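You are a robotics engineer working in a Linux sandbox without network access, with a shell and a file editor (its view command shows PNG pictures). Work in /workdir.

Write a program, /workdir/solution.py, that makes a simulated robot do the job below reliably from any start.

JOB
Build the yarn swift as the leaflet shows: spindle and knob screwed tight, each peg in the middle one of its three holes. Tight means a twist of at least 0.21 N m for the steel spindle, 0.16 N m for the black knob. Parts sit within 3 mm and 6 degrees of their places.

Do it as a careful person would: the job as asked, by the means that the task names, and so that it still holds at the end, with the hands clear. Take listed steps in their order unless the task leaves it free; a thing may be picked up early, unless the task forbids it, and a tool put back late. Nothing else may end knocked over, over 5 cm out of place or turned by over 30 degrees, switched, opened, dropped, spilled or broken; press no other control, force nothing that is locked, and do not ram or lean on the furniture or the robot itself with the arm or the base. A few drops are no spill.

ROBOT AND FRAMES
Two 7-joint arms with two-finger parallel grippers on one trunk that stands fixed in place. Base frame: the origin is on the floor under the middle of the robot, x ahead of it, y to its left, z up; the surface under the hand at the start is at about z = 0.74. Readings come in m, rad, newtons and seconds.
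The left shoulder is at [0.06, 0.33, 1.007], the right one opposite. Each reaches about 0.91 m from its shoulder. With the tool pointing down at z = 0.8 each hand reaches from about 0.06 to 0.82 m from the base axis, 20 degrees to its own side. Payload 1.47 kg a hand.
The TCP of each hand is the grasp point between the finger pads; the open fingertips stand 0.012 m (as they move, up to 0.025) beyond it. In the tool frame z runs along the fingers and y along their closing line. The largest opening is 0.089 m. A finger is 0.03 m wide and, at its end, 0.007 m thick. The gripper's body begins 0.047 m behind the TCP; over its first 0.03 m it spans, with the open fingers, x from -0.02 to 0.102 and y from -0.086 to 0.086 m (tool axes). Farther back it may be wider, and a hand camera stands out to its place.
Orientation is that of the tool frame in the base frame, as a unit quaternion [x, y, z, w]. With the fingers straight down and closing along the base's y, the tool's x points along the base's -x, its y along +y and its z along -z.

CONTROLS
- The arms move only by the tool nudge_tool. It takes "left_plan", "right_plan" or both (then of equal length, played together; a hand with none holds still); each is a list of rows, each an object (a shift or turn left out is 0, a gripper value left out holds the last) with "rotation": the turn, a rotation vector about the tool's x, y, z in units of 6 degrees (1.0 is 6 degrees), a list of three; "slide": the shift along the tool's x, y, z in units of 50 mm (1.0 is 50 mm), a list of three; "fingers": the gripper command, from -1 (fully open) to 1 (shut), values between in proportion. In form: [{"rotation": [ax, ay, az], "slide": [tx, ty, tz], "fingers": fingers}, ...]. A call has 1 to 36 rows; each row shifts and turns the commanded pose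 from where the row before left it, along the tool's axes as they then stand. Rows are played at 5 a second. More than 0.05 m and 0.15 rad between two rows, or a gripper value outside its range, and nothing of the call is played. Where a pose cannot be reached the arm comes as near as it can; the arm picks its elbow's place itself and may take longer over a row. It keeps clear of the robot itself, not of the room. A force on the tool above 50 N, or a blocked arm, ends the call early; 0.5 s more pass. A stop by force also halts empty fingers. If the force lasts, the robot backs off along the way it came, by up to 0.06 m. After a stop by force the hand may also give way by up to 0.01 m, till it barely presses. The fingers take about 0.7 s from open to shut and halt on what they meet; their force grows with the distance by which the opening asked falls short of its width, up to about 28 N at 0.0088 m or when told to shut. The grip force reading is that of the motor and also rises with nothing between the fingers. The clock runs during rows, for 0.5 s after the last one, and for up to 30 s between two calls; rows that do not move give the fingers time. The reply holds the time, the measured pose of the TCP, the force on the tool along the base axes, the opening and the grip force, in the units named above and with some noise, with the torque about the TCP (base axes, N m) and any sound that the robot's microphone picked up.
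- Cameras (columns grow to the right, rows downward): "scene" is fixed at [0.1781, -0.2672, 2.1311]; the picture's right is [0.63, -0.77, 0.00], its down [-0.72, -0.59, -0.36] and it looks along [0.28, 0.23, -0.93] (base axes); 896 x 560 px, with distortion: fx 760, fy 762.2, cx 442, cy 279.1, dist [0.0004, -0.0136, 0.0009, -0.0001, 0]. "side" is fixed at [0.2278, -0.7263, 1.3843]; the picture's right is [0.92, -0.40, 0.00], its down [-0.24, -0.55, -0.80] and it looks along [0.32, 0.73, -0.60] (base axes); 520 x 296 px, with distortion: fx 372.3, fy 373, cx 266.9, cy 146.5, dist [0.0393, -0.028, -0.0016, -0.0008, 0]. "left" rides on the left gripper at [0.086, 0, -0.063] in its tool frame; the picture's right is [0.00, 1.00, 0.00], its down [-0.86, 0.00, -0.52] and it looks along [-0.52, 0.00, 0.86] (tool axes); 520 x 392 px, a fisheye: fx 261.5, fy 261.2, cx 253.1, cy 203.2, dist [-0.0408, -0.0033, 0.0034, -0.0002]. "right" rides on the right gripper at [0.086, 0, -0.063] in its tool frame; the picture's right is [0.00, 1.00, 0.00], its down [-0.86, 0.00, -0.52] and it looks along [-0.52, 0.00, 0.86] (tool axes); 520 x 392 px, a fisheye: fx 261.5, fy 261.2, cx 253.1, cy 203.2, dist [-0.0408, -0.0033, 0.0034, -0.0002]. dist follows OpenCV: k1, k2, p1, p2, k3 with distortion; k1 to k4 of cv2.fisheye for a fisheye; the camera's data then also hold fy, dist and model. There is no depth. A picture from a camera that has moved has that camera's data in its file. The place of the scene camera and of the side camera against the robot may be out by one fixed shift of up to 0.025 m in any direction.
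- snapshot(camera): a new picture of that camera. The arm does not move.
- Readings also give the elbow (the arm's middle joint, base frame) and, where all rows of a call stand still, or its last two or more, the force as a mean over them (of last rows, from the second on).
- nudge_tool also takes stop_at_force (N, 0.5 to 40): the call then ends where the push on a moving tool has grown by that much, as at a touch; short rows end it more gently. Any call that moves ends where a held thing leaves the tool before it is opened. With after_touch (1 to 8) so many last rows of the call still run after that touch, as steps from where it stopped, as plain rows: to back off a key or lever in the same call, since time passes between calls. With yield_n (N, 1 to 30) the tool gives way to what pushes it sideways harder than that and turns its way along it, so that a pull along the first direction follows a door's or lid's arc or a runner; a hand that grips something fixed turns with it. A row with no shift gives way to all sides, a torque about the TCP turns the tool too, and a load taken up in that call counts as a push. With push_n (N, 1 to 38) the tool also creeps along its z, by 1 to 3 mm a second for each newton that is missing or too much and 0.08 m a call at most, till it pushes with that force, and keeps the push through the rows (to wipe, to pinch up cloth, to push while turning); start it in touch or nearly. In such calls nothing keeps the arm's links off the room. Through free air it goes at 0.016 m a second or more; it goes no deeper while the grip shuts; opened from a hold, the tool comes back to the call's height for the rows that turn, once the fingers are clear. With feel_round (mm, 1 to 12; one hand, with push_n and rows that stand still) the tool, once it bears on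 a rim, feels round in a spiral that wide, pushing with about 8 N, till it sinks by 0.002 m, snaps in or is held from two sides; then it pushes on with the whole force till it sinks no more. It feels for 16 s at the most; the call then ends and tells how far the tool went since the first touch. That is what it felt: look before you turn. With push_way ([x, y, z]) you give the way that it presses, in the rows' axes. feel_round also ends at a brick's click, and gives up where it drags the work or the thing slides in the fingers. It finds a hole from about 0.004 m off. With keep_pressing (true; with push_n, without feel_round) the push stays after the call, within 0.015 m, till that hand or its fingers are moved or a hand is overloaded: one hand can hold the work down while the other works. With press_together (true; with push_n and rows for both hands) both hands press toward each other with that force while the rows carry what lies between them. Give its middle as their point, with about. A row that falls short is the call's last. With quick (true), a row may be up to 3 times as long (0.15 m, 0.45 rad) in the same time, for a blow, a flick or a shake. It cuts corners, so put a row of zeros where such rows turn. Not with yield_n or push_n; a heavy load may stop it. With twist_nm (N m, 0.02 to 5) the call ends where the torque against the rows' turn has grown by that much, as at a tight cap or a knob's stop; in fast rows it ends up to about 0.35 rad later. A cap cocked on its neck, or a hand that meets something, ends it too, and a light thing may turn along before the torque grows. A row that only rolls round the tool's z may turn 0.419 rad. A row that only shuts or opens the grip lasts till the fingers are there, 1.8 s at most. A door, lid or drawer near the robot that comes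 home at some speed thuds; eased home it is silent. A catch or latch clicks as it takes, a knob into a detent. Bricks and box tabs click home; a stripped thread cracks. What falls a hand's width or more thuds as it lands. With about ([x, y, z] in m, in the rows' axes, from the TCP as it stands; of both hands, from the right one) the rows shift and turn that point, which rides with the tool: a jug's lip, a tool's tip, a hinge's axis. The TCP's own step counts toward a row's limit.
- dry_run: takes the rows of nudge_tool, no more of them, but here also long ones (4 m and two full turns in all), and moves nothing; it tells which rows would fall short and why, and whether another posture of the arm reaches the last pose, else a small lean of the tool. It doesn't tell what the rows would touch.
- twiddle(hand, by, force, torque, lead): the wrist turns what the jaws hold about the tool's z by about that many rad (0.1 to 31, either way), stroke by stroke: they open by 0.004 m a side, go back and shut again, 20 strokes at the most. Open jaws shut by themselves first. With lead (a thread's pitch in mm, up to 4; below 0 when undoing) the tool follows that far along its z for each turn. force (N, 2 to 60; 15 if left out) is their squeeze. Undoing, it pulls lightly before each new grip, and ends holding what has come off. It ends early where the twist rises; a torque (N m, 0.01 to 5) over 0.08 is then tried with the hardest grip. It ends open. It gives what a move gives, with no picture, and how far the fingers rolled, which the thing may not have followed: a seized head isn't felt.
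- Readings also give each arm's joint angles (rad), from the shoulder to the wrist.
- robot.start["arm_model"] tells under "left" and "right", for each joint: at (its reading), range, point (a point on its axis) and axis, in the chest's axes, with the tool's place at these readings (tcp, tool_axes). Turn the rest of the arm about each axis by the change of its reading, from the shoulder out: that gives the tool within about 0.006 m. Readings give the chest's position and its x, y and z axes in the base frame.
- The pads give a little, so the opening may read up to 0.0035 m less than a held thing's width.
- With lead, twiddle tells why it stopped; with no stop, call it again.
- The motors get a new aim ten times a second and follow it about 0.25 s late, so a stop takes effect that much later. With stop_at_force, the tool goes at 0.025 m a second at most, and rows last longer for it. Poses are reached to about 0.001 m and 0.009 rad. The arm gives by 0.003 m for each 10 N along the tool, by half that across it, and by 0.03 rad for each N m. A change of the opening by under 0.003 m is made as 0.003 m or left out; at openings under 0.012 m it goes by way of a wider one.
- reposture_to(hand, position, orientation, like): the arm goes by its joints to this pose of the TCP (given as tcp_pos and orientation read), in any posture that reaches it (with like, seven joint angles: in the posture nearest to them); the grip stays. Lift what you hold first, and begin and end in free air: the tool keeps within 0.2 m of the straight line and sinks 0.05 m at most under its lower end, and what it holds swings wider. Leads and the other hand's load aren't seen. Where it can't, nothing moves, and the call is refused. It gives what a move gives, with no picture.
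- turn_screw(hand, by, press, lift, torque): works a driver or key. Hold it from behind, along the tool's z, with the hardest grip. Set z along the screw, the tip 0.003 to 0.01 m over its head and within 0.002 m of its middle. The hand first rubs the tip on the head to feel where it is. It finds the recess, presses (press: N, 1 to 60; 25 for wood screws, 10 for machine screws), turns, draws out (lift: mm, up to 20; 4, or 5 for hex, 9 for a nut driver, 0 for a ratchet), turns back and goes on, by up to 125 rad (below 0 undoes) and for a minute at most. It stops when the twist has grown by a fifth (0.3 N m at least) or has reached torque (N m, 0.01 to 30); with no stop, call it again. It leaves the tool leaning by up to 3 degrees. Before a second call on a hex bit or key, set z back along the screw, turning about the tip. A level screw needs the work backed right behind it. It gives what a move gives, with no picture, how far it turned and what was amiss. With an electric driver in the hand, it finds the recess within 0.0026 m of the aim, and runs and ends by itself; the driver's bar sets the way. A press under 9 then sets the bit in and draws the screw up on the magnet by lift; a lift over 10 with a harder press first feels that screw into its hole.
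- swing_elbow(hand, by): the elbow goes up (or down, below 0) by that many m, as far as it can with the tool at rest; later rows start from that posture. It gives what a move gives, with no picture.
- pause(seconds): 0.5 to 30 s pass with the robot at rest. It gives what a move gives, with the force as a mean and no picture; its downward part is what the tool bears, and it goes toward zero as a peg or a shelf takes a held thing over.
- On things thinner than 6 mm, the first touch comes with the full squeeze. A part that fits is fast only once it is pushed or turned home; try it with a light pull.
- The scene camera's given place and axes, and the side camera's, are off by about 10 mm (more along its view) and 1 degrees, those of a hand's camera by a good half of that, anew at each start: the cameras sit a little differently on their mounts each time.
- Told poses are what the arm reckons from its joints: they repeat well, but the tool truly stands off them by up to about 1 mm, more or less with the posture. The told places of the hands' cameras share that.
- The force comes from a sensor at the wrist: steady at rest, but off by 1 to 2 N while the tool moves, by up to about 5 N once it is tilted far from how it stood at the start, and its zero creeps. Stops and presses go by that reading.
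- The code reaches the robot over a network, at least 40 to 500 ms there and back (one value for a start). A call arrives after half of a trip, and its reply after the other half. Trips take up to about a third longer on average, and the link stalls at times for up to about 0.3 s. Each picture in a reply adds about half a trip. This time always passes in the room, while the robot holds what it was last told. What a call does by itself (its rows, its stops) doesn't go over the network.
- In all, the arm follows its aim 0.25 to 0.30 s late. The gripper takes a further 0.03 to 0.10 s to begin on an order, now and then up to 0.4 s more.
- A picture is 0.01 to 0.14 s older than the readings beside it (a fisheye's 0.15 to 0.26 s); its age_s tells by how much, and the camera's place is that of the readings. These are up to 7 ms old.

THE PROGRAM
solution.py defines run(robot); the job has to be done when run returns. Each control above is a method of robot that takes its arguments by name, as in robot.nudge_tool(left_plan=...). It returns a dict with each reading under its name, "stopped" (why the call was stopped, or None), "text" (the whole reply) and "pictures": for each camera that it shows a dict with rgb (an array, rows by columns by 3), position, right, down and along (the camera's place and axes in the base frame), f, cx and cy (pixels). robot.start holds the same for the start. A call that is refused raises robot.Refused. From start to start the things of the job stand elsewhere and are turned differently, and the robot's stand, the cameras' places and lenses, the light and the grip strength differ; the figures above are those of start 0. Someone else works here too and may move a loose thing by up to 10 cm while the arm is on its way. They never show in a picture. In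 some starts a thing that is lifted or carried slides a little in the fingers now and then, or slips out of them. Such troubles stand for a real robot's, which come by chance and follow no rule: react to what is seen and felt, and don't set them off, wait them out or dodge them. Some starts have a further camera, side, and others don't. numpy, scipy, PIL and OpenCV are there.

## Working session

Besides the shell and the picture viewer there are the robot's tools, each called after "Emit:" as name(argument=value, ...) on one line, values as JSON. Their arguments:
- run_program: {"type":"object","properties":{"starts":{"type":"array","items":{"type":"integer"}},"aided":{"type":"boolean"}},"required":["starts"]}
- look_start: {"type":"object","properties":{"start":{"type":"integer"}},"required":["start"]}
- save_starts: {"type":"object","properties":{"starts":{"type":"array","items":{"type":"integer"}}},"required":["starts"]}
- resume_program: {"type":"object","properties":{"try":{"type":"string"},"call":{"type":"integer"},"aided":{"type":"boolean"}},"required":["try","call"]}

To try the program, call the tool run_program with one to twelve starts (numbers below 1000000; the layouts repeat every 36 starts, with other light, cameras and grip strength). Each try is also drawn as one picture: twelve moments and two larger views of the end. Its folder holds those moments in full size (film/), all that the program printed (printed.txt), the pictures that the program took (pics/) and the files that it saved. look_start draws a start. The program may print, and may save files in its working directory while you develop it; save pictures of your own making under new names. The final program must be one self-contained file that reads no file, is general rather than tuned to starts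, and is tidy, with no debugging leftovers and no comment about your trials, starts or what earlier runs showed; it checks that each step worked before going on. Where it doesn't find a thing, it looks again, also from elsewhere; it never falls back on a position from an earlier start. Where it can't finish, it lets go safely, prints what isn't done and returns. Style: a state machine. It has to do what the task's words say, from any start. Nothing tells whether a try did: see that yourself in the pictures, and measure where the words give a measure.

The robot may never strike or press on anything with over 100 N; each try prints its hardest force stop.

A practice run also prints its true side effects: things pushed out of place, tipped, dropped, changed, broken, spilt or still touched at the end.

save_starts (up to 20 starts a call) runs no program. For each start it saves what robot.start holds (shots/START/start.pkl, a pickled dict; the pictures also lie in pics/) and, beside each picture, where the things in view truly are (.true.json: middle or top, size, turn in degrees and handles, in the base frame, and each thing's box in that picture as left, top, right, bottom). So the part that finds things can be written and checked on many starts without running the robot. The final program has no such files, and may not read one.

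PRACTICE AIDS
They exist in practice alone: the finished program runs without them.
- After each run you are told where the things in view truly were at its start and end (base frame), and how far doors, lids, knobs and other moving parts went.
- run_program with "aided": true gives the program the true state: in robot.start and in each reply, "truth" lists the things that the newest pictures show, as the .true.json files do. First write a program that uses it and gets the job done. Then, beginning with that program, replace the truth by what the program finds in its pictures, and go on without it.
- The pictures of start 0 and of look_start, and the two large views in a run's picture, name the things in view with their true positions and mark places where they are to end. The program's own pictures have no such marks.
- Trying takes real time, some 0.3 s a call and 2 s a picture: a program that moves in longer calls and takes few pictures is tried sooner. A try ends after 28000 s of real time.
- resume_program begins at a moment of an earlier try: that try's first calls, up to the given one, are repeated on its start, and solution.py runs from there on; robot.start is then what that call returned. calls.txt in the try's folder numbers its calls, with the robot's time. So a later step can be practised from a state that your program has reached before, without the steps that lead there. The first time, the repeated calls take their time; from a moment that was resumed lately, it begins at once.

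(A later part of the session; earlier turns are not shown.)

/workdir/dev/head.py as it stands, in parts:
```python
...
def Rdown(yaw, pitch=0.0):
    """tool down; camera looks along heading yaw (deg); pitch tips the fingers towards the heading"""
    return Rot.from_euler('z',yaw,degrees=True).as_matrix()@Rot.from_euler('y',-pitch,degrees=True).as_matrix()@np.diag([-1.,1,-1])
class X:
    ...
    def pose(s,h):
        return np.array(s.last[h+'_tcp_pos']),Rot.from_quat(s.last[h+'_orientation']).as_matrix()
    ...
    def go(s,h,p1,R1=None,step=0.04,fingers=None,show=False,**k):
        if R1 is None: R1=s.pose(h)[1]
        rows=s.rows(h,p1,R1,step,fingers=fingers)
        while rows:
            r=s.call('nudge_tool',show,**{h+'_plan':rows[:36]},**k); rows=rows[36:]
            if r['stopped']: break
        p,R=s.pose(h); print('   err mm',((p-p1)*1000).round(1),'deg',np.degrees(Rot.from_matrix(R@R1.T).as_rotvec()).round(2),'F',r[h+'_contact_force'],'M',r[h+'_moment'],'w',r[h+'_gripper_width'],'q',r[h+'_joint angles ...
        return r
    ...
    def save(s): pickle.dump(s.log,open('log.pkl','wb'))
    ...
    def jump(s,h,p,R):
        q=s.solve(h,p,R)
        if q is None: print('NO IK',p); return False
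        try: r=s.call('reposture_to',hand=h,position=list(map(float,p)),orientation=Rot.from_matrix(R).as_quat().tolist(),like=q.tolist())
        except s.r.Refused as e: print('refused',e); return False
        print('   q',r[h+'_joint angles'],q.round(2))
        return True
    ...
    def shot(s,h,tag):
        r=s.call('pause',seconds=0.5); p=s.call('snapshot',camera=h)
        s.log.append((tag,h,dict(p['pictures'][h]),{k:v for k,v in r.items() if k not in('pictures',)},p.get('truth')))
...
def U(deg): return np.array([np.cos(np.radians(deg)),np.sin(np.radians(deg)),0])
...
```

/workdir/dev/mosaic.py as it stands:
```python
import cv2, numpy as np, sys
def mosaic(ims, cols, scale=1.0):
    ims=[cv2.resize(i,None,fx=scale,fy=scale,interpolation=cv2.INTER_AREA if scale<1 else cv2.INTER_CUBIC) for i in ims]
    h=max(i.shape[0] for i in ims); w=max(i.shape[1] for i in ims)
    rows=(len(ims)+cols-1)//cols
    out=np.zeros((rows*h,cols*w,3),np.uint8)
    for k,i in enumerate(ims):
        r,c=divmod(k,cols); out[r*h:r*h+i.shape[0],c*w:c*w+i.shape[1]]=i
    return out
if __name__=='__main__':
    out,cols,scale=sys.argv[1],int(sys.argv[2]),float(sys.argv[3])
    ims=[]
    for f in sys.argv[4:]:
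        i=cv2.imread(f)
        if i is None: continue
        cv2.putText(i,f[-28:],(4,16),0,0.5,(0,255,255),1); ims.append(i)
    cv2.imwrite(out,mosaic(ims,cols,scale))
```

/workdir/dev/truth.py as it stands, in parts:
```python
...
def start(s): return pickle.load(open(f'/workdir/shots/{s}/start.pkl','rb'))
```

View /workdir/tmp/m.png

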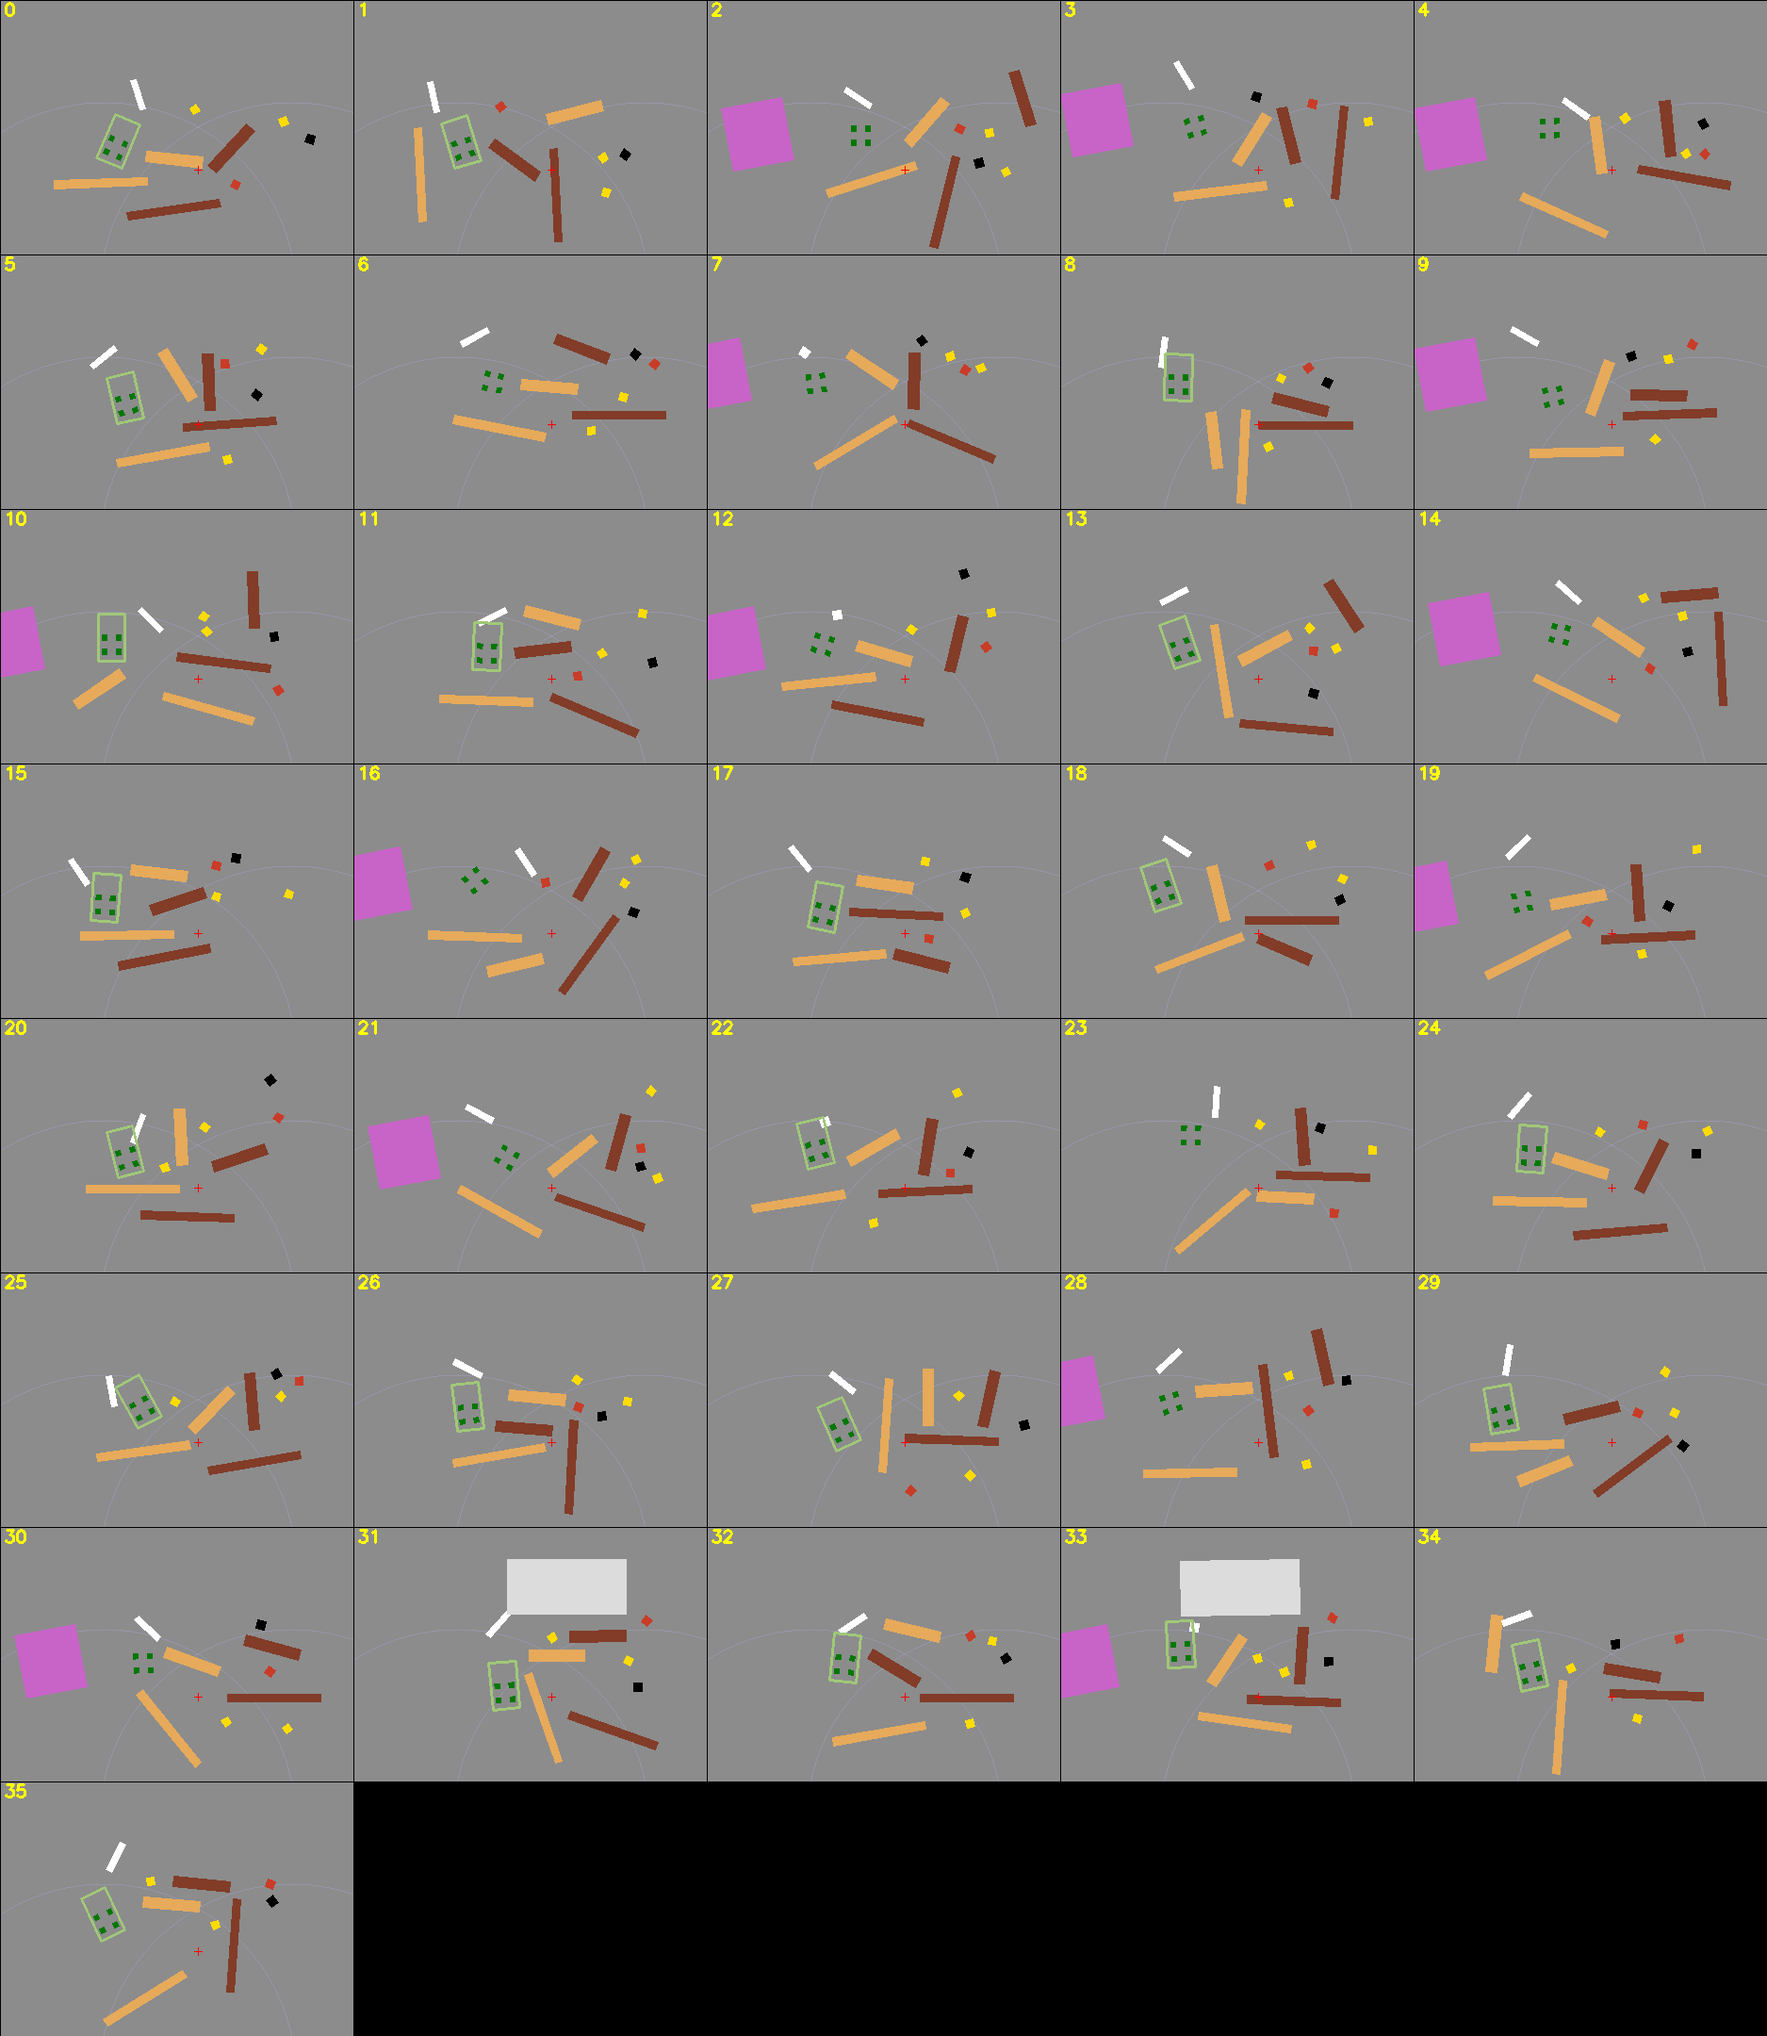

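```bash
cd /workdir && cat > dev/expC.py <<'E'
def lookpose(c,head,tilt):
    R=Rdown(head,-tilt); return np.array(c)-R@[0.086,0,-0.063],R
def run(robot):
    x=X(robot); x.call=lambda name,show=False,_c=x.call,**k:_c(name,show,**k)
    try:
        for h,sg in (('left',1),('right',-1)): x.jump(h,[0.40,0.42*sg,1.06],Rdown(180))
        for h,sg in (('right',-1),('left',1)):
            for c,head,tilt in (((0.68,0.30,1.11),180,22),((0.55,0.14,1.07),-90,15),((0.55,0.06,1.07),90,15),((0.50,0.22,1.05),25,10)):
                p,R=lookpose(np.array(c)*[1,sg,1],head*sg,tilt)
                if x.jump(h,p,R): x.shot(h,'survey')
            T=[t for e in x.log for t in e[4] if 'centre' in t]
            for n in (('wooden spacer','black knob','brass bearing ring') if h=='right' else ('steel spindle','peg block')):
                t=[t for t in T if t['name']==n]
                if not t: continue
                g=np.array(t[0]['centre']); az=np.degrees(np.arctan2(g[1]-0.33*sg,g[0]-0.06))
                if g[0]>0.72: p,R=lookpose(np.r_[g[:2],0.99]-0.08*U(az),az+20*sg,-5)
                else: p,R=lookpose(np.r_[g[:2],0.99]+0.03*U(az),az+180,10)
                x.go(h,np.r_[x.pose(h)[0][:2],1.0])
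                if x.jump(h,p,R): x.shot(h,n)
            x.go(h,np.r_[x.pose(h)[0][:2],1.0]); x.jump(h,[0.40,0.42*sg,1.06],Rdown(180))
        x.shot('scene','scene')
    finally:
        pickle.dump({k:v for k,v in robot.start.items() if k!='pictures'},open('start.pkl','wb')); x.save()
E
(cat dev/head.py; echo 'print=lambda *a,**k:None'; cat dev/expC.py) > solution.py
```

```text
(no output)
```

Emit:
run_program(starts=[0,2,7,8,11,12,20,22,25,31,33,34], aided=true)

```text
start 0: the program ran to its end; ended at 75 s after 52 calls; force stops 0; side effects: none; picture: runs/014_start0/film.png
truly, at the start (base frame, m): beech foot middle [0.536, 0.083, 0.753], turned 84.0 degrees; walnut foot middle [0.576, -0.118, 0.753], turned -43.0 degrees; beech arm middle [0.453, 0.344, 0.749], turned 92.0 degrees; walnut arm middle [0.359, 0.085, 0.749], turned -82.0 degrees; wooden spacer middle [0.446, -0.134, 0.753], turned 60.0 degrees; brass bearing ring middle [0.67, -0.304, 0.744], turned -159.0 degrees; brass bearing ring middle [0.713, 0.011, 0.744], turned -55.0 degrees; wooden peg middle [0.563, 0.324, 0.798], turned 67.0 degrees; wooden peg middle [0.544, 0.278, 0.798], turned 67.0 degrees; wooden peg middle [0.609, 0.305, 0.798], turned 67.0 degrees; wooden peg middle [0.59, 0.258, 0.798], turned 67.0 degrees; steel spindle middle [0.765, 0.212, 0.751], turned -73.0 degrees; black knob middle [0.608, -0.397, 0.75], turned 164.0 degrees; peg block middle [0.6, 0.281, 0.753], turned -113.0 degrees
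truly, at the end (base frame, m): beech foot middle [0.536, 0.083, 0.753], turned 84.0 degrees; walnut foot middle [0.576, -0.118, 0.753], turned -43.0 degrees; beech arm middle [0.453, 0.344, 0.749], turned 92.0 degrees; walnut arm middle [0.359, 0.085, 0.749], turned -82.0 degrees; wooden spacer middle [0.446, -0.134, 0.753], turned 60.0 degrees; brass bearing ring middle [0.67, -0.304, 0.744], turned -159.0 degrees; brass bearing ring middle [0.713, 0.011, 0.744], turned -55.0 degrees; wooden peg middle [0.563, 0.324, 0.798], turned 67.0 degrees; wooden peg middle [0.544, 0.278, 0.798], turned 67.0 degrees; wooden peg middle [0.609, 0.305, 0.798], turned 67.0 degrees; wooden peg middle [0.59, 0.258, 0.798], turned 67.0 degrees; steel spindle middle [0.765, 0.212, 0.751], turned -73.0 degrees; black knob middle [0.608, -0.397, 0.75], turned 164.0 degrees; peg block middle [0.6, 0.281, 0.753], turned -113.0 degrees; starched round mat middle [0.625, 0.62, 0.788], turned -79.0 degrees; drying stand middle [0.625, 0.62, 0.763], turned 90.0 degrees

start 2: the program ran to its end; ended at 95 s after 52 calls; force stops 0; side effects: none; picture: runs/014_start2/film.png
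truly, at the start (base frame, m): beech foot middle [0.667, -0.077, 0.753], turned 139.0 degrees; walnut foot middle [0.751, -0.417, 0.753], turned 18.0 degrees; beech arm middle [0.465, 0.116, 0.749], turned 108.0 degrees; walnut arm middle [0.385, -0.143, 0.749], turned -14.0 degrees; wooden spacer middle [0.643, -0.195, 0.753], turned 60.0 degrees; brass bearing ring middle [0.63, -0.299, 0.744], turned 8.0 degrees; brass bearing ring middle [0.492, -0.359, 0.744], turned -158.0 degrees; wooden peg middle [0.595, 0.18, 0.798], turned 90.0 degrees; wooden peg middle [0.595, 0.13, 0.798], turned 90.0 degrees; wooden peg middle [0.645, 0.18, 0.798], turned 90.0 degrees; wooden peg middle [0.645, 0.13, 0.798], turned 90.0 degrees; steel spindle middle [0.753, 0.165, 0.751], turned 146.0 degrees; black knob middle [0.523, -0.264, 0.75], turned -79.0 degrees; starched round mat middle [0.625, 0.52, 0.788], turned -79.0 degrees; drying stand middle [0.625, 0.52, 0.763], turned 90.0 degrees
truly, at the end (base frame, m): beech foot middle [0.667, -0.077, 0.753], turned 139.0 degrees; walnut foot middle [0.751, -0.417, 0.753], turned 18.0 degrees; beech arm middle [0.465, 0.116, 0.749], turned 108.0 degrees; walnut arm middle [0.385, -0.143, 0.749], turned -14.0 degrees; wooden spacer middle [0.643, -0.195, 0.753], turned 60.0 degrees; brass bearing ring middle [0.63, -0.299, 0.744], turned 8.0 degrees; brass bearing ring middle [0.492, -0.359, 0.744], turned -158.0 degrees; wooden peg middle [0.595, 0.18, 0.798], turned 90.0 degrees; wooden peg middle [0.595, 0.13, 0.798], turned 90.0 degrees; wooden peg middle [0.645, 0.18, 0.798], turned 90.0 degrees; wooden peg middle [0.645, 0.13, 0.798], turned 90.0 degrees; steel spindle middle [0.753, 0.165, 0.751], turned 146.0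 degrees; black knob middle [0.523, -0.264, 0.75], turned -79.0 degrees; starched round mat middle [0.625, 0.52, 0.788], turned -79.0 degrees; drying stand middle [0.625, 0.52, 0.763], turned 90.0 degrees

start 7: the program ran to its end; ended at 72 s after 49 calls; force stops 0; side effects: none; picture: runs/014_start7/film.png
truly, at the start (base frame, m): beech foot middle [0.694, 0.115, 0.753], turned -124.0 degrees; walnut foot middle [0.653, -0.033, 0.753], turned 179.0 degrees; beech arm middle [0.434, 0.173, 0.749], turned 121.0 degrees; walnut arm middle [0.439, -0.165, 0.749], turned -113.0 degrees; wooden spacer middle [0.691, -0.215, 0.753], turned -32.0 degrees; brass bearing ring middle [0.698, -0.27, 0.744], turned 111.0 degrees; brass bearing ring middle [0.74, -0.161, 0.744], turned -74.0 degrees; wooden peg middle [0.617, 0.334, 0.798], turned 97.0 degrees; wooden peg middle [0.623, 0.285, 0.798], turned 97.0 degrees; wooden peg middle [0.666, 0.34, 0.798], turned 97.0 degrees; wooden peg middle [0.672, 0.291, 0.798], turned 97.0 degrees; steel spindle middle [0.753, 0.354, 0.799], turned 54.0 degrees; black knob middle [0.795, -0.061, 0.75], turned -139.0 degrees; starched round mat middle [0.675, 0.67, 0.788], turned -79.0 degrees; drying stand middle [0.675, 0.67, 0.763], turned 90.0 degrees
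truly, at the end (base frame, m): beech foot middle [0.694, 0.115, 0.753], turned -124.0 degrees; walnut foot middle [0.653, -0.033, 0.753], turned 179.0 degrees; beech arm middle [0.434, 0.173, 0.749], turned 121.0 degrees; walnut arm middle [0.439, -0.165, 0.749], turned -113.0 degrees; wooden spacer middle [0.691, -0.215, 0.753], turned -32.0 degrees; brass bearing ring middle [0.698, -0.27, 0.744], turned 111.0 degrees; brass bearing ring middle [0.74, -0.161, 0.744], turned -74.0 degrees; wooden peg middle [0.617, 0.334, 0.798], turned 97.0 degrees; wooden peg middle [0.623, 0.285, 0.798], turned 97.0 degrees; wooden peg middle [0.666, 0.34, 0.798], turned 97.0 degrees; wooden peg middle [0.672, 0.291, 0.798], turned 97.0 degrees; steel spindle middle [0.753, 0.354, 0.799], turned 54.0 degrees; black knob middle [0.795, -0.061, 0.75], turned -139.0 degrees; peg block middle [0.669, 0.315, 0.753], turned -83.0 degrees

start 8: the program ran to its end; ended at 82 s after 52 calls; force stops 0; side effects: none; picture: runs/014_start8/film.png
truly, at the start (base frame, m): beech foot middle [0.443, 0.155, 0.753], turned 7.0 degrees; walnut foot middle [0.568, -0.15, 0.753], turned -104.0 degrees; beech arm middle [0.385, 0.052, 0.749], turned -3.0 degrees; walnut arm middle [0.495, -0.17, 0.749], turned -90.0 degrees; wooden spacer middle [0.699, -0.178, 0.753], turned 39.0 degrees; brass bearing ring middle [0.419, -0.036, 0.744], turned 120.0 degrees; brass bearing ring middle [0.662, -0.082, 0.744], turned -22.0 degrees; wooden peg middle [0.616, 0.308, 0.798], turned 89.0 degrees; wooden peg middle [0.615, 0.258, 0.798], turned 89.0 degrees; wooden peg middle [0.666, 0.307, 0.798], turned 89.0 degrees; wooden peg middle [0.665, 0.257, 0.798], turned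 89.0 degrees; steel spindle middle [0.753, 0.336, 0.751], turned 83.0 degrees; black knob middle [0.646, -0.245, 0.75], turned 157.0 degrees; peg block middle [0.665, 0.282, 0.753], turned -91.0 degrees
truly, at the end (base frame, m): beech foot middle [0.443, 0.155, 0.753], turned 7.0 degrees; walnut foot middle [0.568, -0.15, 0.753], turned -104.0 degrees; beech arm middle [0.385, 0.052, 0.749], turned -3.0 degrees; walnut arm middle [0.495, -0.17, 0.749], turned -90.0 degrees; wooden spacer middle [0.699, -0.178, 0.753], turned 39.0 degrees; brass bearing ring middle [0.419, -0.036, 0.744], turned 120.0 degrees; brass bearing ring middle [0.662, -0.082, 0.744], turned -22.0 degrees; wooden peg middle [0.616, 0.308, 0.798], turned 89.0 degrees; wooden peg middle [0.615, 0.258, 0.798], turned 89.0 degrees; wooden peg middle [0.666, 0.307, 0.798], turned 89.0 degrees; wooden peg middle [0.665, 0.257, 0.798], turned 89.0 degrees; steel spindle middle [0.753, 0.336, 0.751], turned 83.0 degrees; black knob middle [0.646, -0.245, 0.75], turned 157.0 degrees; starched round mat middle [0.625, 0.62, 0.788], turned -79.0 degrees; drying stand middle [0.625, 0.62, 0.763], turned 90.0 degrees; peg block middle [0.665, 0.282, 0.753], turned -91.0 degrees

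start 11: the program ran to its end; ended at 80 s after 52 calls; force stops 0; side effects: none; picture: runs/014_start11/film.png
truly, at the start (base frame, m): beech foot middle [0.715, -0.003, 0.753], turned -104.0 degrees; walnut foot middle [0.602, 0.029, 0.753], turned 97.0 degrees; beech arm middle [0.423, 0.231, 0.749], turned -92.0 degrees; walnut arm middle [0.37, -0.153, 0.749], turned 67.0 degrees; wooden spacer middle [0.509, -0.093, 0.753], turned 6.0 degrees; brass bearing ring middle [0.73, -0.323, 0.744], turned 176.0 degrees; brass bearing ring middle [0.589, -0.179, 0.744], turned 125.0 degrees; wooden peg middle [0.565, 0.254, 0.798], turned 88.0 degrees; wooden peg middle [0.563, 0.204, 0.798], turned 88.0 degrees; wooden peg middle [0.615, 0.252, 0.798], turned 88.0 degrees; wooden peg middle [0.613, 0.202, 0.798], turned 88.0 degrees; steel spindle middle [0.719, 0.208, 0.751], turned 28.0 degrees; black knob middle [0.556, -0.358, 0.75], turned -168.0 degrees; peg block middle [0.614, 0.227, 0.753], turned -92.0 degrees
truly, at the end (base frame, m): beech foot middle [0.715, -0.003, 0.753], turned -104.0 degrees; walnut foot middle [0.602, 0.029, 0.753], turned 97.0 degrees; beech arm middle [0.423, 0.231, 0.749], turned -92.0 degrees; walnut arm middle [0.37, -0.153, 0.749], turned 67.0 degrees; wooden spacer middle [0.509, -0.093, 0.753], turned 6.0 degrees; brass bearing ring middle [0.73, -0.323, 0.744], turned 176.0 degrees; brass bearing ring middle [0.589, -0.179, 0.744], turned 125.0 degrees; wooden peg middle [0.565, 0.254, 0.798], turned 88.0 degrees; wooden peg middle [0.563, 0.204, 0.798], turned 88.0 degrees; wooden peg middle [0.615, 0.252, 0.798], turned 88.0 degrees; wooden peg middle [0.613, 0.202, 0.798], turned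 88.0 degrees; steel spindle middle [0.719, 0.208, 0.751], turned 28.0 degrees; black knob middle [0.556, -0.358, 0.75], turned -168.0 degrees; starched round mat middle [0.625, 0.62, 0.788], turned -79.0 degrees; peg block middle [0.614, 0.227, 0.753], turned -92.0 degrees; drying stand middle [0.625, 0.62, 0.763], turned 90.0 degrees

start 12: the program ran to its end; ended at 74 s after 49 calls; force stops 0; side effects: none; picture: runs/014_start12/film.png
truly, at the start (base frame, m): beech foot middle [0.588, 0.072, 0.753], turned 74.0 degrees; walnut foot middle [0.622, -0.183, 0.753], turned 167.0 degrees; beech arm middle [0.489, 0.268, 0.749], turned -84.0 degrees; walnut arm middle [0.377, 0.095, 0.749], turned 79.0 degrees; wooden spacer middle [0.612, -0.288, 0.753], turned 122.0 degrees; brass bearing ring middle [0.674, -0.025, 0.744], turned -128.0 degrees; brass bearing ring middle [0.732, -0.308, 0.744], turned -172.0 degrees; wooden peg middle [0.603, 0.321, 0.798], turned 75.0 degrees; wooden peg middle [0.59, 0.272, 0.798], turned 75.0 degrees; wooden peg middle [0.651, 0.308, 0.798], turned 75.0 degrees; wooden peg middle [0.638, 0.259, 0.798], turned 75.0 degrees; steel spindle middle [0.725, 0.238, 0.799], turned 92.0 degrees; black knob middle [0.871, -0.21, 0.75], turned 19.0 degrees; starched round mat middle [0.625, 0.62, 0.788], turned -79.0 degrees; drying stand middle [0.625, 0.62, 0.763], turned 90.0 degrees
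truly, at the end (base frame, m): beech foot middle [0.588, 0.072, 0.753], turned 74.0 degrees; walnut foot middle [0.622, -0.183, 0.753], turned 167.0 degrees; beech arm middle [0.489, 0.268, 0.749], turned -84.0 degrees; walnut arm middle [0.377, 0.095, 0.749], turned 79.0 degrees; wooden spacer middle [0.612, -0.288, 0.753], turned 122.0 degrees; brass bearing ring middle [0.674, -0.025, 0.744], turned -128.0 degrees; brass bearing ring middle [0.732, -0.308, 0.744], turned -172.0 degrees; wooden peg middle [0.603, 0.321, 0.798], turned 75.0 degrees; wooden peg middle [0.59, 0.272, 0.798], turned 75.0 degrees; wooden peg middle [0.651, 0.308, 0.798], turned 75.0 degrees; wooden peg middle [0.638, 0.259, 0.798], turned 75.0 degrees; steel spindle middle [0.725, 0.238, 0.799], turned 92.0 degrees; black knob middle [0.871, -0.21, 0.75], turned 19.0 degrees; starched round mat middle [0.625, 0.62, 0.788], turned -79.0 degrees; peg block middle [0.645, 0.284, 0.753], turned -105.0 degrees; drying stand middle [0.625, 0.62, 0.763], turned 90.0 degrees

start 20: the program ran to its end; ended at 81 s after 49 calls; force stops 0; side effects: none; picture: runs/014_start20/film.png
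truly, at the start (base frame, m): beech foot middle [0.679, 0.06, 0.753], turned -177.0 degrees; walnut foot middle [0.605, -0.148, 0.753], turned -71.0 degrees; beech arm middle [0.495, 0.23, 0.749], turned -90.0 degrees; walnut arm middle [0.397, 0.036, 0.749], turned 88.0 degrees; wooden spacer middle [0.747, -0.285, 0.753], turned -126.0 degrees; brass bearing ring middle [0.571, 0.117, 0.744], turned -72.0 degrees; brass bearing ring middle [0.714, -0.025, 0.744], turned 143.0 degrees; wooden peg middle [0.573, 0.269, 0.798], turned 104.0 degrees; wooden peg middle [0.585, 0.22, 0.798], turned 104.0 degrees; wooden peg middle [0.622, 0.281, 0.798], turned 104.0 degrees; wooden peg middle [0.634, 0.232, 0.798], turned 104.0 degrees; steel spindle middle [0.709, 0.212, 0.751], turned -110.0 degrees; black knob middle [0.88, -0.256, 0.75], turned -50.0 degrees; peg block middle [0.628, 0.257, 0.753], turned -76.0 degrees
truly, at the end (base frame, m): beech foot middle [0.679, 0.06, 0.753], turned -177.0 degrees; walnut foot middle [0.605, -0.148, 0.753], turned -71.0 degrees; beech arm middle [0.495, 0.23, 0.749], turned -90.0 degrees; walnut arm middle [0.397, 0.036, 0.749], turned 88.0 degrees; wooden spacer middle [0.747, -0.285, 0.753], turned -126.0 degrees; brass bearing ring middle [0.571, 0.117, 0.744], turned -72.0 degrees; brass bearing ring middle [0.714, -0.025, 0.744], turned 143.0 degrees; wooden peg middle [0.573, 0.269, 0.798], turned 104.0 degrees; wooden peg middle [0.585, 0.22, 0.798], turned 104.0 degrees; wooden peg middle [0.622, 0.281, 0.798], turned 104.0 degrees; wooden peg middle [0.634, 0.232, 0.798], turned 104.0 degrees; steel spindle middle [0.709, 0.212, 0.751], turned -110.0 degrees; black knob middle [0.88, -0.256, 0.75], turned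 -50.0 degrees; starched round mat middle [0.625, 0.62, 0.788], turned -79.0 degrees; peg block middle [0.628, 0.257, 0.753], turned -76.0 degrees; drying stand middle [0.625, 0.62, 0.763], turned 90.0 degrees

start 22: the program ran to its end; ended at 78 s after 52 calls; force stops 0; side effects: none; picture: runs/014_start22/film.png
truly, at the start (base frame, m): beech foot middle [0.642, 0.11, 0.753], turned -60.0 degrees; walnut foot middle [0.643, -0.083, 0.753], turned -9.0 degrees; beech arm middle [0.451, 0.375, 0.749], turned -81.0 degrees; walnut arm middle [0.487, -0.073, 0.749], turned -87.0 degrees; wooden spacer middle [0.552, -0.162, 0.753], turned -92.0 degrees; brass bearing ring middle [0.375, 0.11, 0.744], turned 8.0 degrees; brass bearing ring middle [0.835, -0.186, 0.744], turned 116.0 degrees; wooden peg middle [0.602, 0.328, 0.798], turned 104.0 degrees; wooden peg middle [0.614, 0.28, 0.798], turned 104.0 degrees; wooden peg middle [0.65, 0.341, 0.798], turned 104.0 degrees; wooden peg middle [0.662, 0.292, 0.798], turned 104.0 degrees; steel spindle middle [0.731, 0.281, 0.799], turned 109.0 degrees; black knob middle [0.624, -0.227, 0.75], turned 155.0 degrees; peg block middle [0.656, 0.316, 0.753], turned -76.0 degrees
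truly, at the end (base frame, m): beech foot middle [0.642, 0.11, 0.753], turned -60.0 degrees; walnut foot middle [0.643, -0.083, 0.753], turned -9.0 degrees; beech arm middle [0.451, 0.375, 0.749], turned -81.0 degrees; walnut arm middle [0.487, -0.073, 0.749], turned -87.0 degrees; wooden spacer middle [0.552, -0.162, 0.753], turned -92.0 degrees; brass bearing ring middle [0.375, 0.11, 0.744], turned 8.0 degrees; brass bearing ring middle [0.835, -0.186, 0.744], turned 116.0 degrees; wooden peg middle [0.602, 0.328, 0.798], turned 104.0 degrees; wooden peg middle [0.614, 0.28, 0.798], turned 104.0 degrees; wooden peg middle [0.65, 0.341, 0.798], turned 104.0 degrees; wooden peg middle [0.662, 0.292, 0.798], turned 104.0 degrees; steel spindle middle [0.731, 0.281, 0.799], turned 109.0 degrees; black knob middle [0.624, -0.227, 0.75], turned 155.0 degrees; peg block middle [0.656, 0.316, 0.753], turned -76.0 degrees

start 25: the program ran to its end; ended at 79 s after 52 calls; force stops 0; side effects: none; picture: runs/014_start25/film.png
truly, at the start (base frame, m): beech foot middle [0.613, -0.049, 0.753], turned 136.0 degrees; walnut foot middle [0.643, -0.191, 0.753], turned 5.0 degrees; beech arm middle [0.467, 0.192, 0.749], turned -82.0 degrees; walnut arm middle [0.426, -0.201, 0.749], turned 100.0 degrees; wooden spacer middle [0.716, -0.358, 0.753], turned 2.0 degrees; brass bearing ring middle [0.642, 0.079, 0.744], turned 149.0 degrees; brass bearing ring middle [0.662, -0.294, 0.744], turned -46.0 degrees; wooden peg middle [0.586, 0.207, 0.798], turned 120.0 degrees; wooden peg middle [0.611, 0.163, 0.798], turned 119.0 degrees; wooden peg middle [0.63, 0.231, 0.798], turned 119.0 degrees; wooden peg middle [0.654, 0.188, 0.798], turned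 119.0 degrees; steel spindle middle [0.679, 0.306, 0.751], turned 101.0 degrees; black knob middle [0.741, -0.277, 0.75], turned 121.0 degrees; peg block middle [0.642, 0.21, 0.753], turned -61.0 degrees
truly, at the end (base frame, m): beech foot middle [0.613, -0.049, 0.753], turned 136.0 degrees; walnut foot middle [0.643, -0.191, 0.753], turned 5.0 degrees; beech arm middle [0.467, 0.192, 0.749], turned -82.0 degrees; walnut arm middle [0.426, -0.201, 0.749], turned 100.0 degrees; wooden spacer middle [0.716, -0.358, 0.753], turned 2.0 degrees; brass bearing ring middle [0.642, 0.079, 0.744], turned 149.0 degrees; brass bearing ring middle [0.662, -0.294, 0.744], turned -46.0 degrees; wooden peg middle [0.586, 0.207, 0.798], turned 120.0 degrees; wooden peg middle [0.611, 0.163, 0.798], turned 119.0 degrees; wooden peg middle [0.63, 0.231, 0.798], turned 119.0 degrees; wooden peg middle [0.654, 0.188, 0.798], turned 119.0 degrees; steel spindle middle [0.679, 0.306, 0.751], turned 101.0 degrees; black knob middle [0.741, -0.277, 0.75], turned 121.0 degrees; starched round mat middle [0.625, 0.57, 0.788], turned -79.0 degrees; drying stand middle [0.625, 0.57, 0.763], turned 90.0 degrees; peg block middle [0.642, 0.21, 0.753], turned -61.0 degrees

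start 31: the program ran to its end; ended at 86 s after 52 calls; force stops 0; side effects: none; picture: runs/014_start31/film.png
truly, at the start (base frame, m): beech foot middle [0.645, -0.02, 0.753], turned -90.0 degrees; walnut foot middle [0.713, -0.166, 0.753], turned 91.0 degrees; beech arm middle [0.424, 0.027, 0.749], turned 19.0 degrees; walnut arm middle [0.38, -0.217, 0.749], turned 70.0 degrees; wooden spacer middle [0.768, -0.337, 0.753], turned -130.0 degrees; brass bearing ring middle [0.708, -0.004, 0.744], turned -145.0 degrees; brass bearing ring middle [0.627, -0.274, 0.744], turned -119.0 degrees; wooden peg middle [0.487, 0.187, 0.798], turned 95.0 degrees; wooden peg middle [0.491, 0.137, 0.798], turned 95.0 degrees; wooden peg middle [0.537, 0.191, 0.798], turned 95.0 degrees; wooden peg middle [0.541, 0.141, 0.798], turned 95.0 degrees; steel spindle middle [0.755, 0.187, 0.751], turned 48.0 degrees; black knob middle [0.534, -0.308, 0.75], turned -90.0 degrees; peg block middle [0.539, 0.166, 0.753], turned -85.0 degrees; leaflet middle [0.888, -0.055, 0.873], turned -90.0 degrees
truly, at the end (base frame, m): beech foot middle [0.645, -0.02, 0.753], turned -90.0 degrees; walnut foot middle [0.713, -0.166, 0.753], turned 91.0 degrees; beech arm middle [0.424, 0.027, 0.749], turned 19.0 degrees; walnut arm middle [0.38, -0.217, 0.749], turned 70.0 degrees; wooden spacer middle [0.768, -0.337, 0.753], turned -130.0 degrees; brass bearing ring middle [0.708, -0.004, 0.744], turned -145.0 degrees; brass bearing ring middle [0.627, -0.274, 0.744], turned -119.0 degrees; wooden peg middle [0.487, 0.187, 0.798], turned 95.0 degrees; wooden peg middle [0.491, 0.137, 0.798], turned 95.0 degrees; wooden peg middle [0.537, 0.191, 0.798],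 turned 95.0 degrees; wooden peg middle [0.541, 0.141, 0.798], turned 95.0 degrees; steel spindle middle [0.755, 0.187, 0.751], turned 48.0 degrees; black knob middle [0.534, -0.308, 0.75], turned -90.0 degrees; starched round mat middle [0.625, 0.57, 0.788], turned -79.0 degrees; drying stand middle [0.625, 0.57, 0.763], turned 90.0 degrees; peg block middle [0.539, 0.166, 0.753], turned -85.0 degrees

start 33: the program ran to its end; ended at 82 s after 49 calls; force stops 0; side effects: none; picture: runs/014_start33/film.png
truly, at the start (base frame, m): beech foot middle [0.628, 0.109, 0.753], turned 146.0 degrees; walnut foot middle [0.645, -0.154, 0.753], turned -4.0 degrees; beech arm middle [0.409, 0.047, 0.749], turned 82.0 degrees; walnut arm middle [0.484, -0.127, 0.749], turned -92.0 degrees; wooden spacer middle [0.779, -0.263, 0.753], turned 146.0 degrees; brass bearing ring middle [0.587, -0.093, 0.744], turned -162.0 degrees; brass bearing ring middle [0.635, 0.001, 0.744], turned -163.0 degrees; wooden peg middle [0.634, 0.297, 0.798], turned 93.0 degrees; wooden peg middle [0.637, 0.247, 0.798], turned 93.0 degrees; wooden peg middle [0.684, 0.299, 0.798], turned 93.0 degrees; wooden peg middle [0.686, 0.249, 0.798], turned 93.0 degrees; steel spindle middle [0.746, 0.225, 0.799], turned -95.0 degrees; black knob middle [0.624, -0.249, 0.75], turned 92.0 degrees; peg block middle [0.685, 0.274, 0.753], turned -87.0 degrees; leaflet middle [0.884, 0.063, 0.873], turned -89.0 degrees; starched round mat middle [0.625, 0.62, 0.788], turned -79.0 degrees
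truly, at the end (base frame, m): beech foot middle [0.628, 0.109, 0.753], turned 146.0 degrees; walnut foot middle [0.645, -0.154, 0.753], turned -4.0 degrees; beech arm middle [0.409, 0.047, 0.749], turned 82.0 degrees; walnut arm middle [0.484, -0.127, 0.749], turned -92.0 degrees; wooden spacer middle [0.779, -0.263, 0.753], turned 146.0 degrees; brass bearing ring middle [0.587, -0.093, 0.744], turned -162.0 degrees; brass bearing ring middle [0.635, 0.001, 0.744], turned -163.0 degrees; wooden peg middle [0.634, 0.297, 0.798], turned 93.0 degrees; wooden peg middle [0.637, 0.247, 0.798], turned 93.0 degrees; wooden peg middle [0.684, 0.299, 0.798], turned 93.0 degrees; wooden peg middle [0.686, 0.249, 0.798], turned 93.0 degrees; steel spindle middle [0.746, 0.225, 0.799], turned -95.0 degrees; black knob middle [0.624, -0.249, 0.75], turned 92.0 degrees; starched round mat middle [0.625, 0.62, 0.788], turned -79.0 degrees; drying stand middle [0.625, 0.62, 0.763], turned 90.0 degrees; peg block middle [0.685, 0.274, 0.753], turned -87.0 degrees

start 34: the program ran to its end; ended at 73 s after 52 calls; force stops 0; side effects: none; picture: runs/014_start34/film.png
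truly, at the start (base frame, m): beech foot middle [0.687, 0.415, 0.753], turned 174.0 degrees; walnut foot middle [0.583, -0.074, 0.753], turned 80.0 degrees; beech arm middle [0.392, 0.183, 0.749], turned -4.0 degrees; walnut arm middle [0.506, -0.16, 0.749], turned -92.0 degrees; wooden spacer middle [0.705, -0.24, 0.753], turned -80.0 degrees; brass bearing ring middle [0.599, 0.142, 0.744], turned -150.0 degrees; brass bearing ring middle [0.423, -0.091, 0.744], turned -16.0 degrees; wooden peg middle [0.556, 0.304, 0.798], turned 101.0 degrees; wooden peg middle [0.565, 0.255, 0.798], turned 101.0 degrees; wooden peg middle [0.605, 0.314, 0.798], turned 101.0 degrees; wooden peg middle [0.614, 0.264, 0.798], turned 101.0 degrees; steel spindle middle [0.776, 0.334, 0.751], turned -160.0 degrees; black knob middle [0.686, -0.014, 0.75], turned -175.0 degrees; peg block middle [0.61, 0.289, 0.753], turned -79.0 degrees
truly, at the end (base frame, m): beech foot middle [0.687, 0.415, 0.753], turned 174.0 degrees; walnut foot middle [0.583, -0.074, 0.753], turned 80.0 degrees; beech arm middle [0.392, 0.183, 0.749], turned -4.0 degrees; walnut arm middle [0.506, -0.16, 0.749], turned -92.0 degrees; wooden spacer middle [0.705, -0.24, 0.753], turned -80.0 degrees; brass bearing ring middle [0.599, 0.142, 0.744], turned -150.0 degrees; brass bearing ring middle [0.423, -0.091, 0.744], turned -16.0 degrees; wooden peg middle [0.556, 0.304, 0.798], turned 101.0 degrees; wooden peg middle [0.565, 0.255, 0.798], turned 101.0 degrees; wooden peg middle [0.605, 0.314, 0.798], turned 101.0 degrees; wooden peg middle [0.614, 0.264, 0.798], turned 101.0 degrees; steel spindle middle [0.776, 0.334, 0.751], turned -160.0 degrees; black knob middle [0.686, -0.014, 0.75], turned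 -175.0 degrees; peg block middle [0.61, 0.289, 0.753], turned -79.0 degrees; starched round mat middle [0.625, 0.67, 0.788], turned -79.0 degrees
```

```bash
ls /workdir/runs
```

```text
003_start3
004_start3
005_start3
006_start3
007_start3
008_start3
009_start3
010_start3
011_start3
012_start3
013_start3
014_start0
014_start11
014_start12
014_start2
014_start20
014_start22
014_start25
014_start31
014_start33
014_start34
014_start7
014_start8
```

```bash
cd /workdir && python - <<'E'
import sys,pickle,cv2; sys.path.insert(0,'dev')
from mosaic import mosaic
ims=[]
for s in (2,33):
    L=pickle.load(open(f'runs/014_start{s}/log.pkl','rb'))
    ims+=[e[2]['rgb'][...,::-1] for e in L if e[0]=='survey']
cv2.imwrite('tmp/m1.png',mosaic(ims,4,0.9))
ims=[]
for s in [0, 2, 7, 8, 11, 12, 20, 22, 25, 31, 33, 34]:
    L=pickle.load(open(f'runs/014_start{s}/log.pkl','rb'))
    for e in L:
        if e[0]=='steel spindle':
            im=e[2]['rgb'][...,::-1].copy(); cv2.putText(im,str(s),(60,20),0,0.7,(0,255,255),2); ims.append(im)
cv2.imwrite('tmp/m2.png',mosaic(ims,4,0.9))
E
```

```text
(no output)
```

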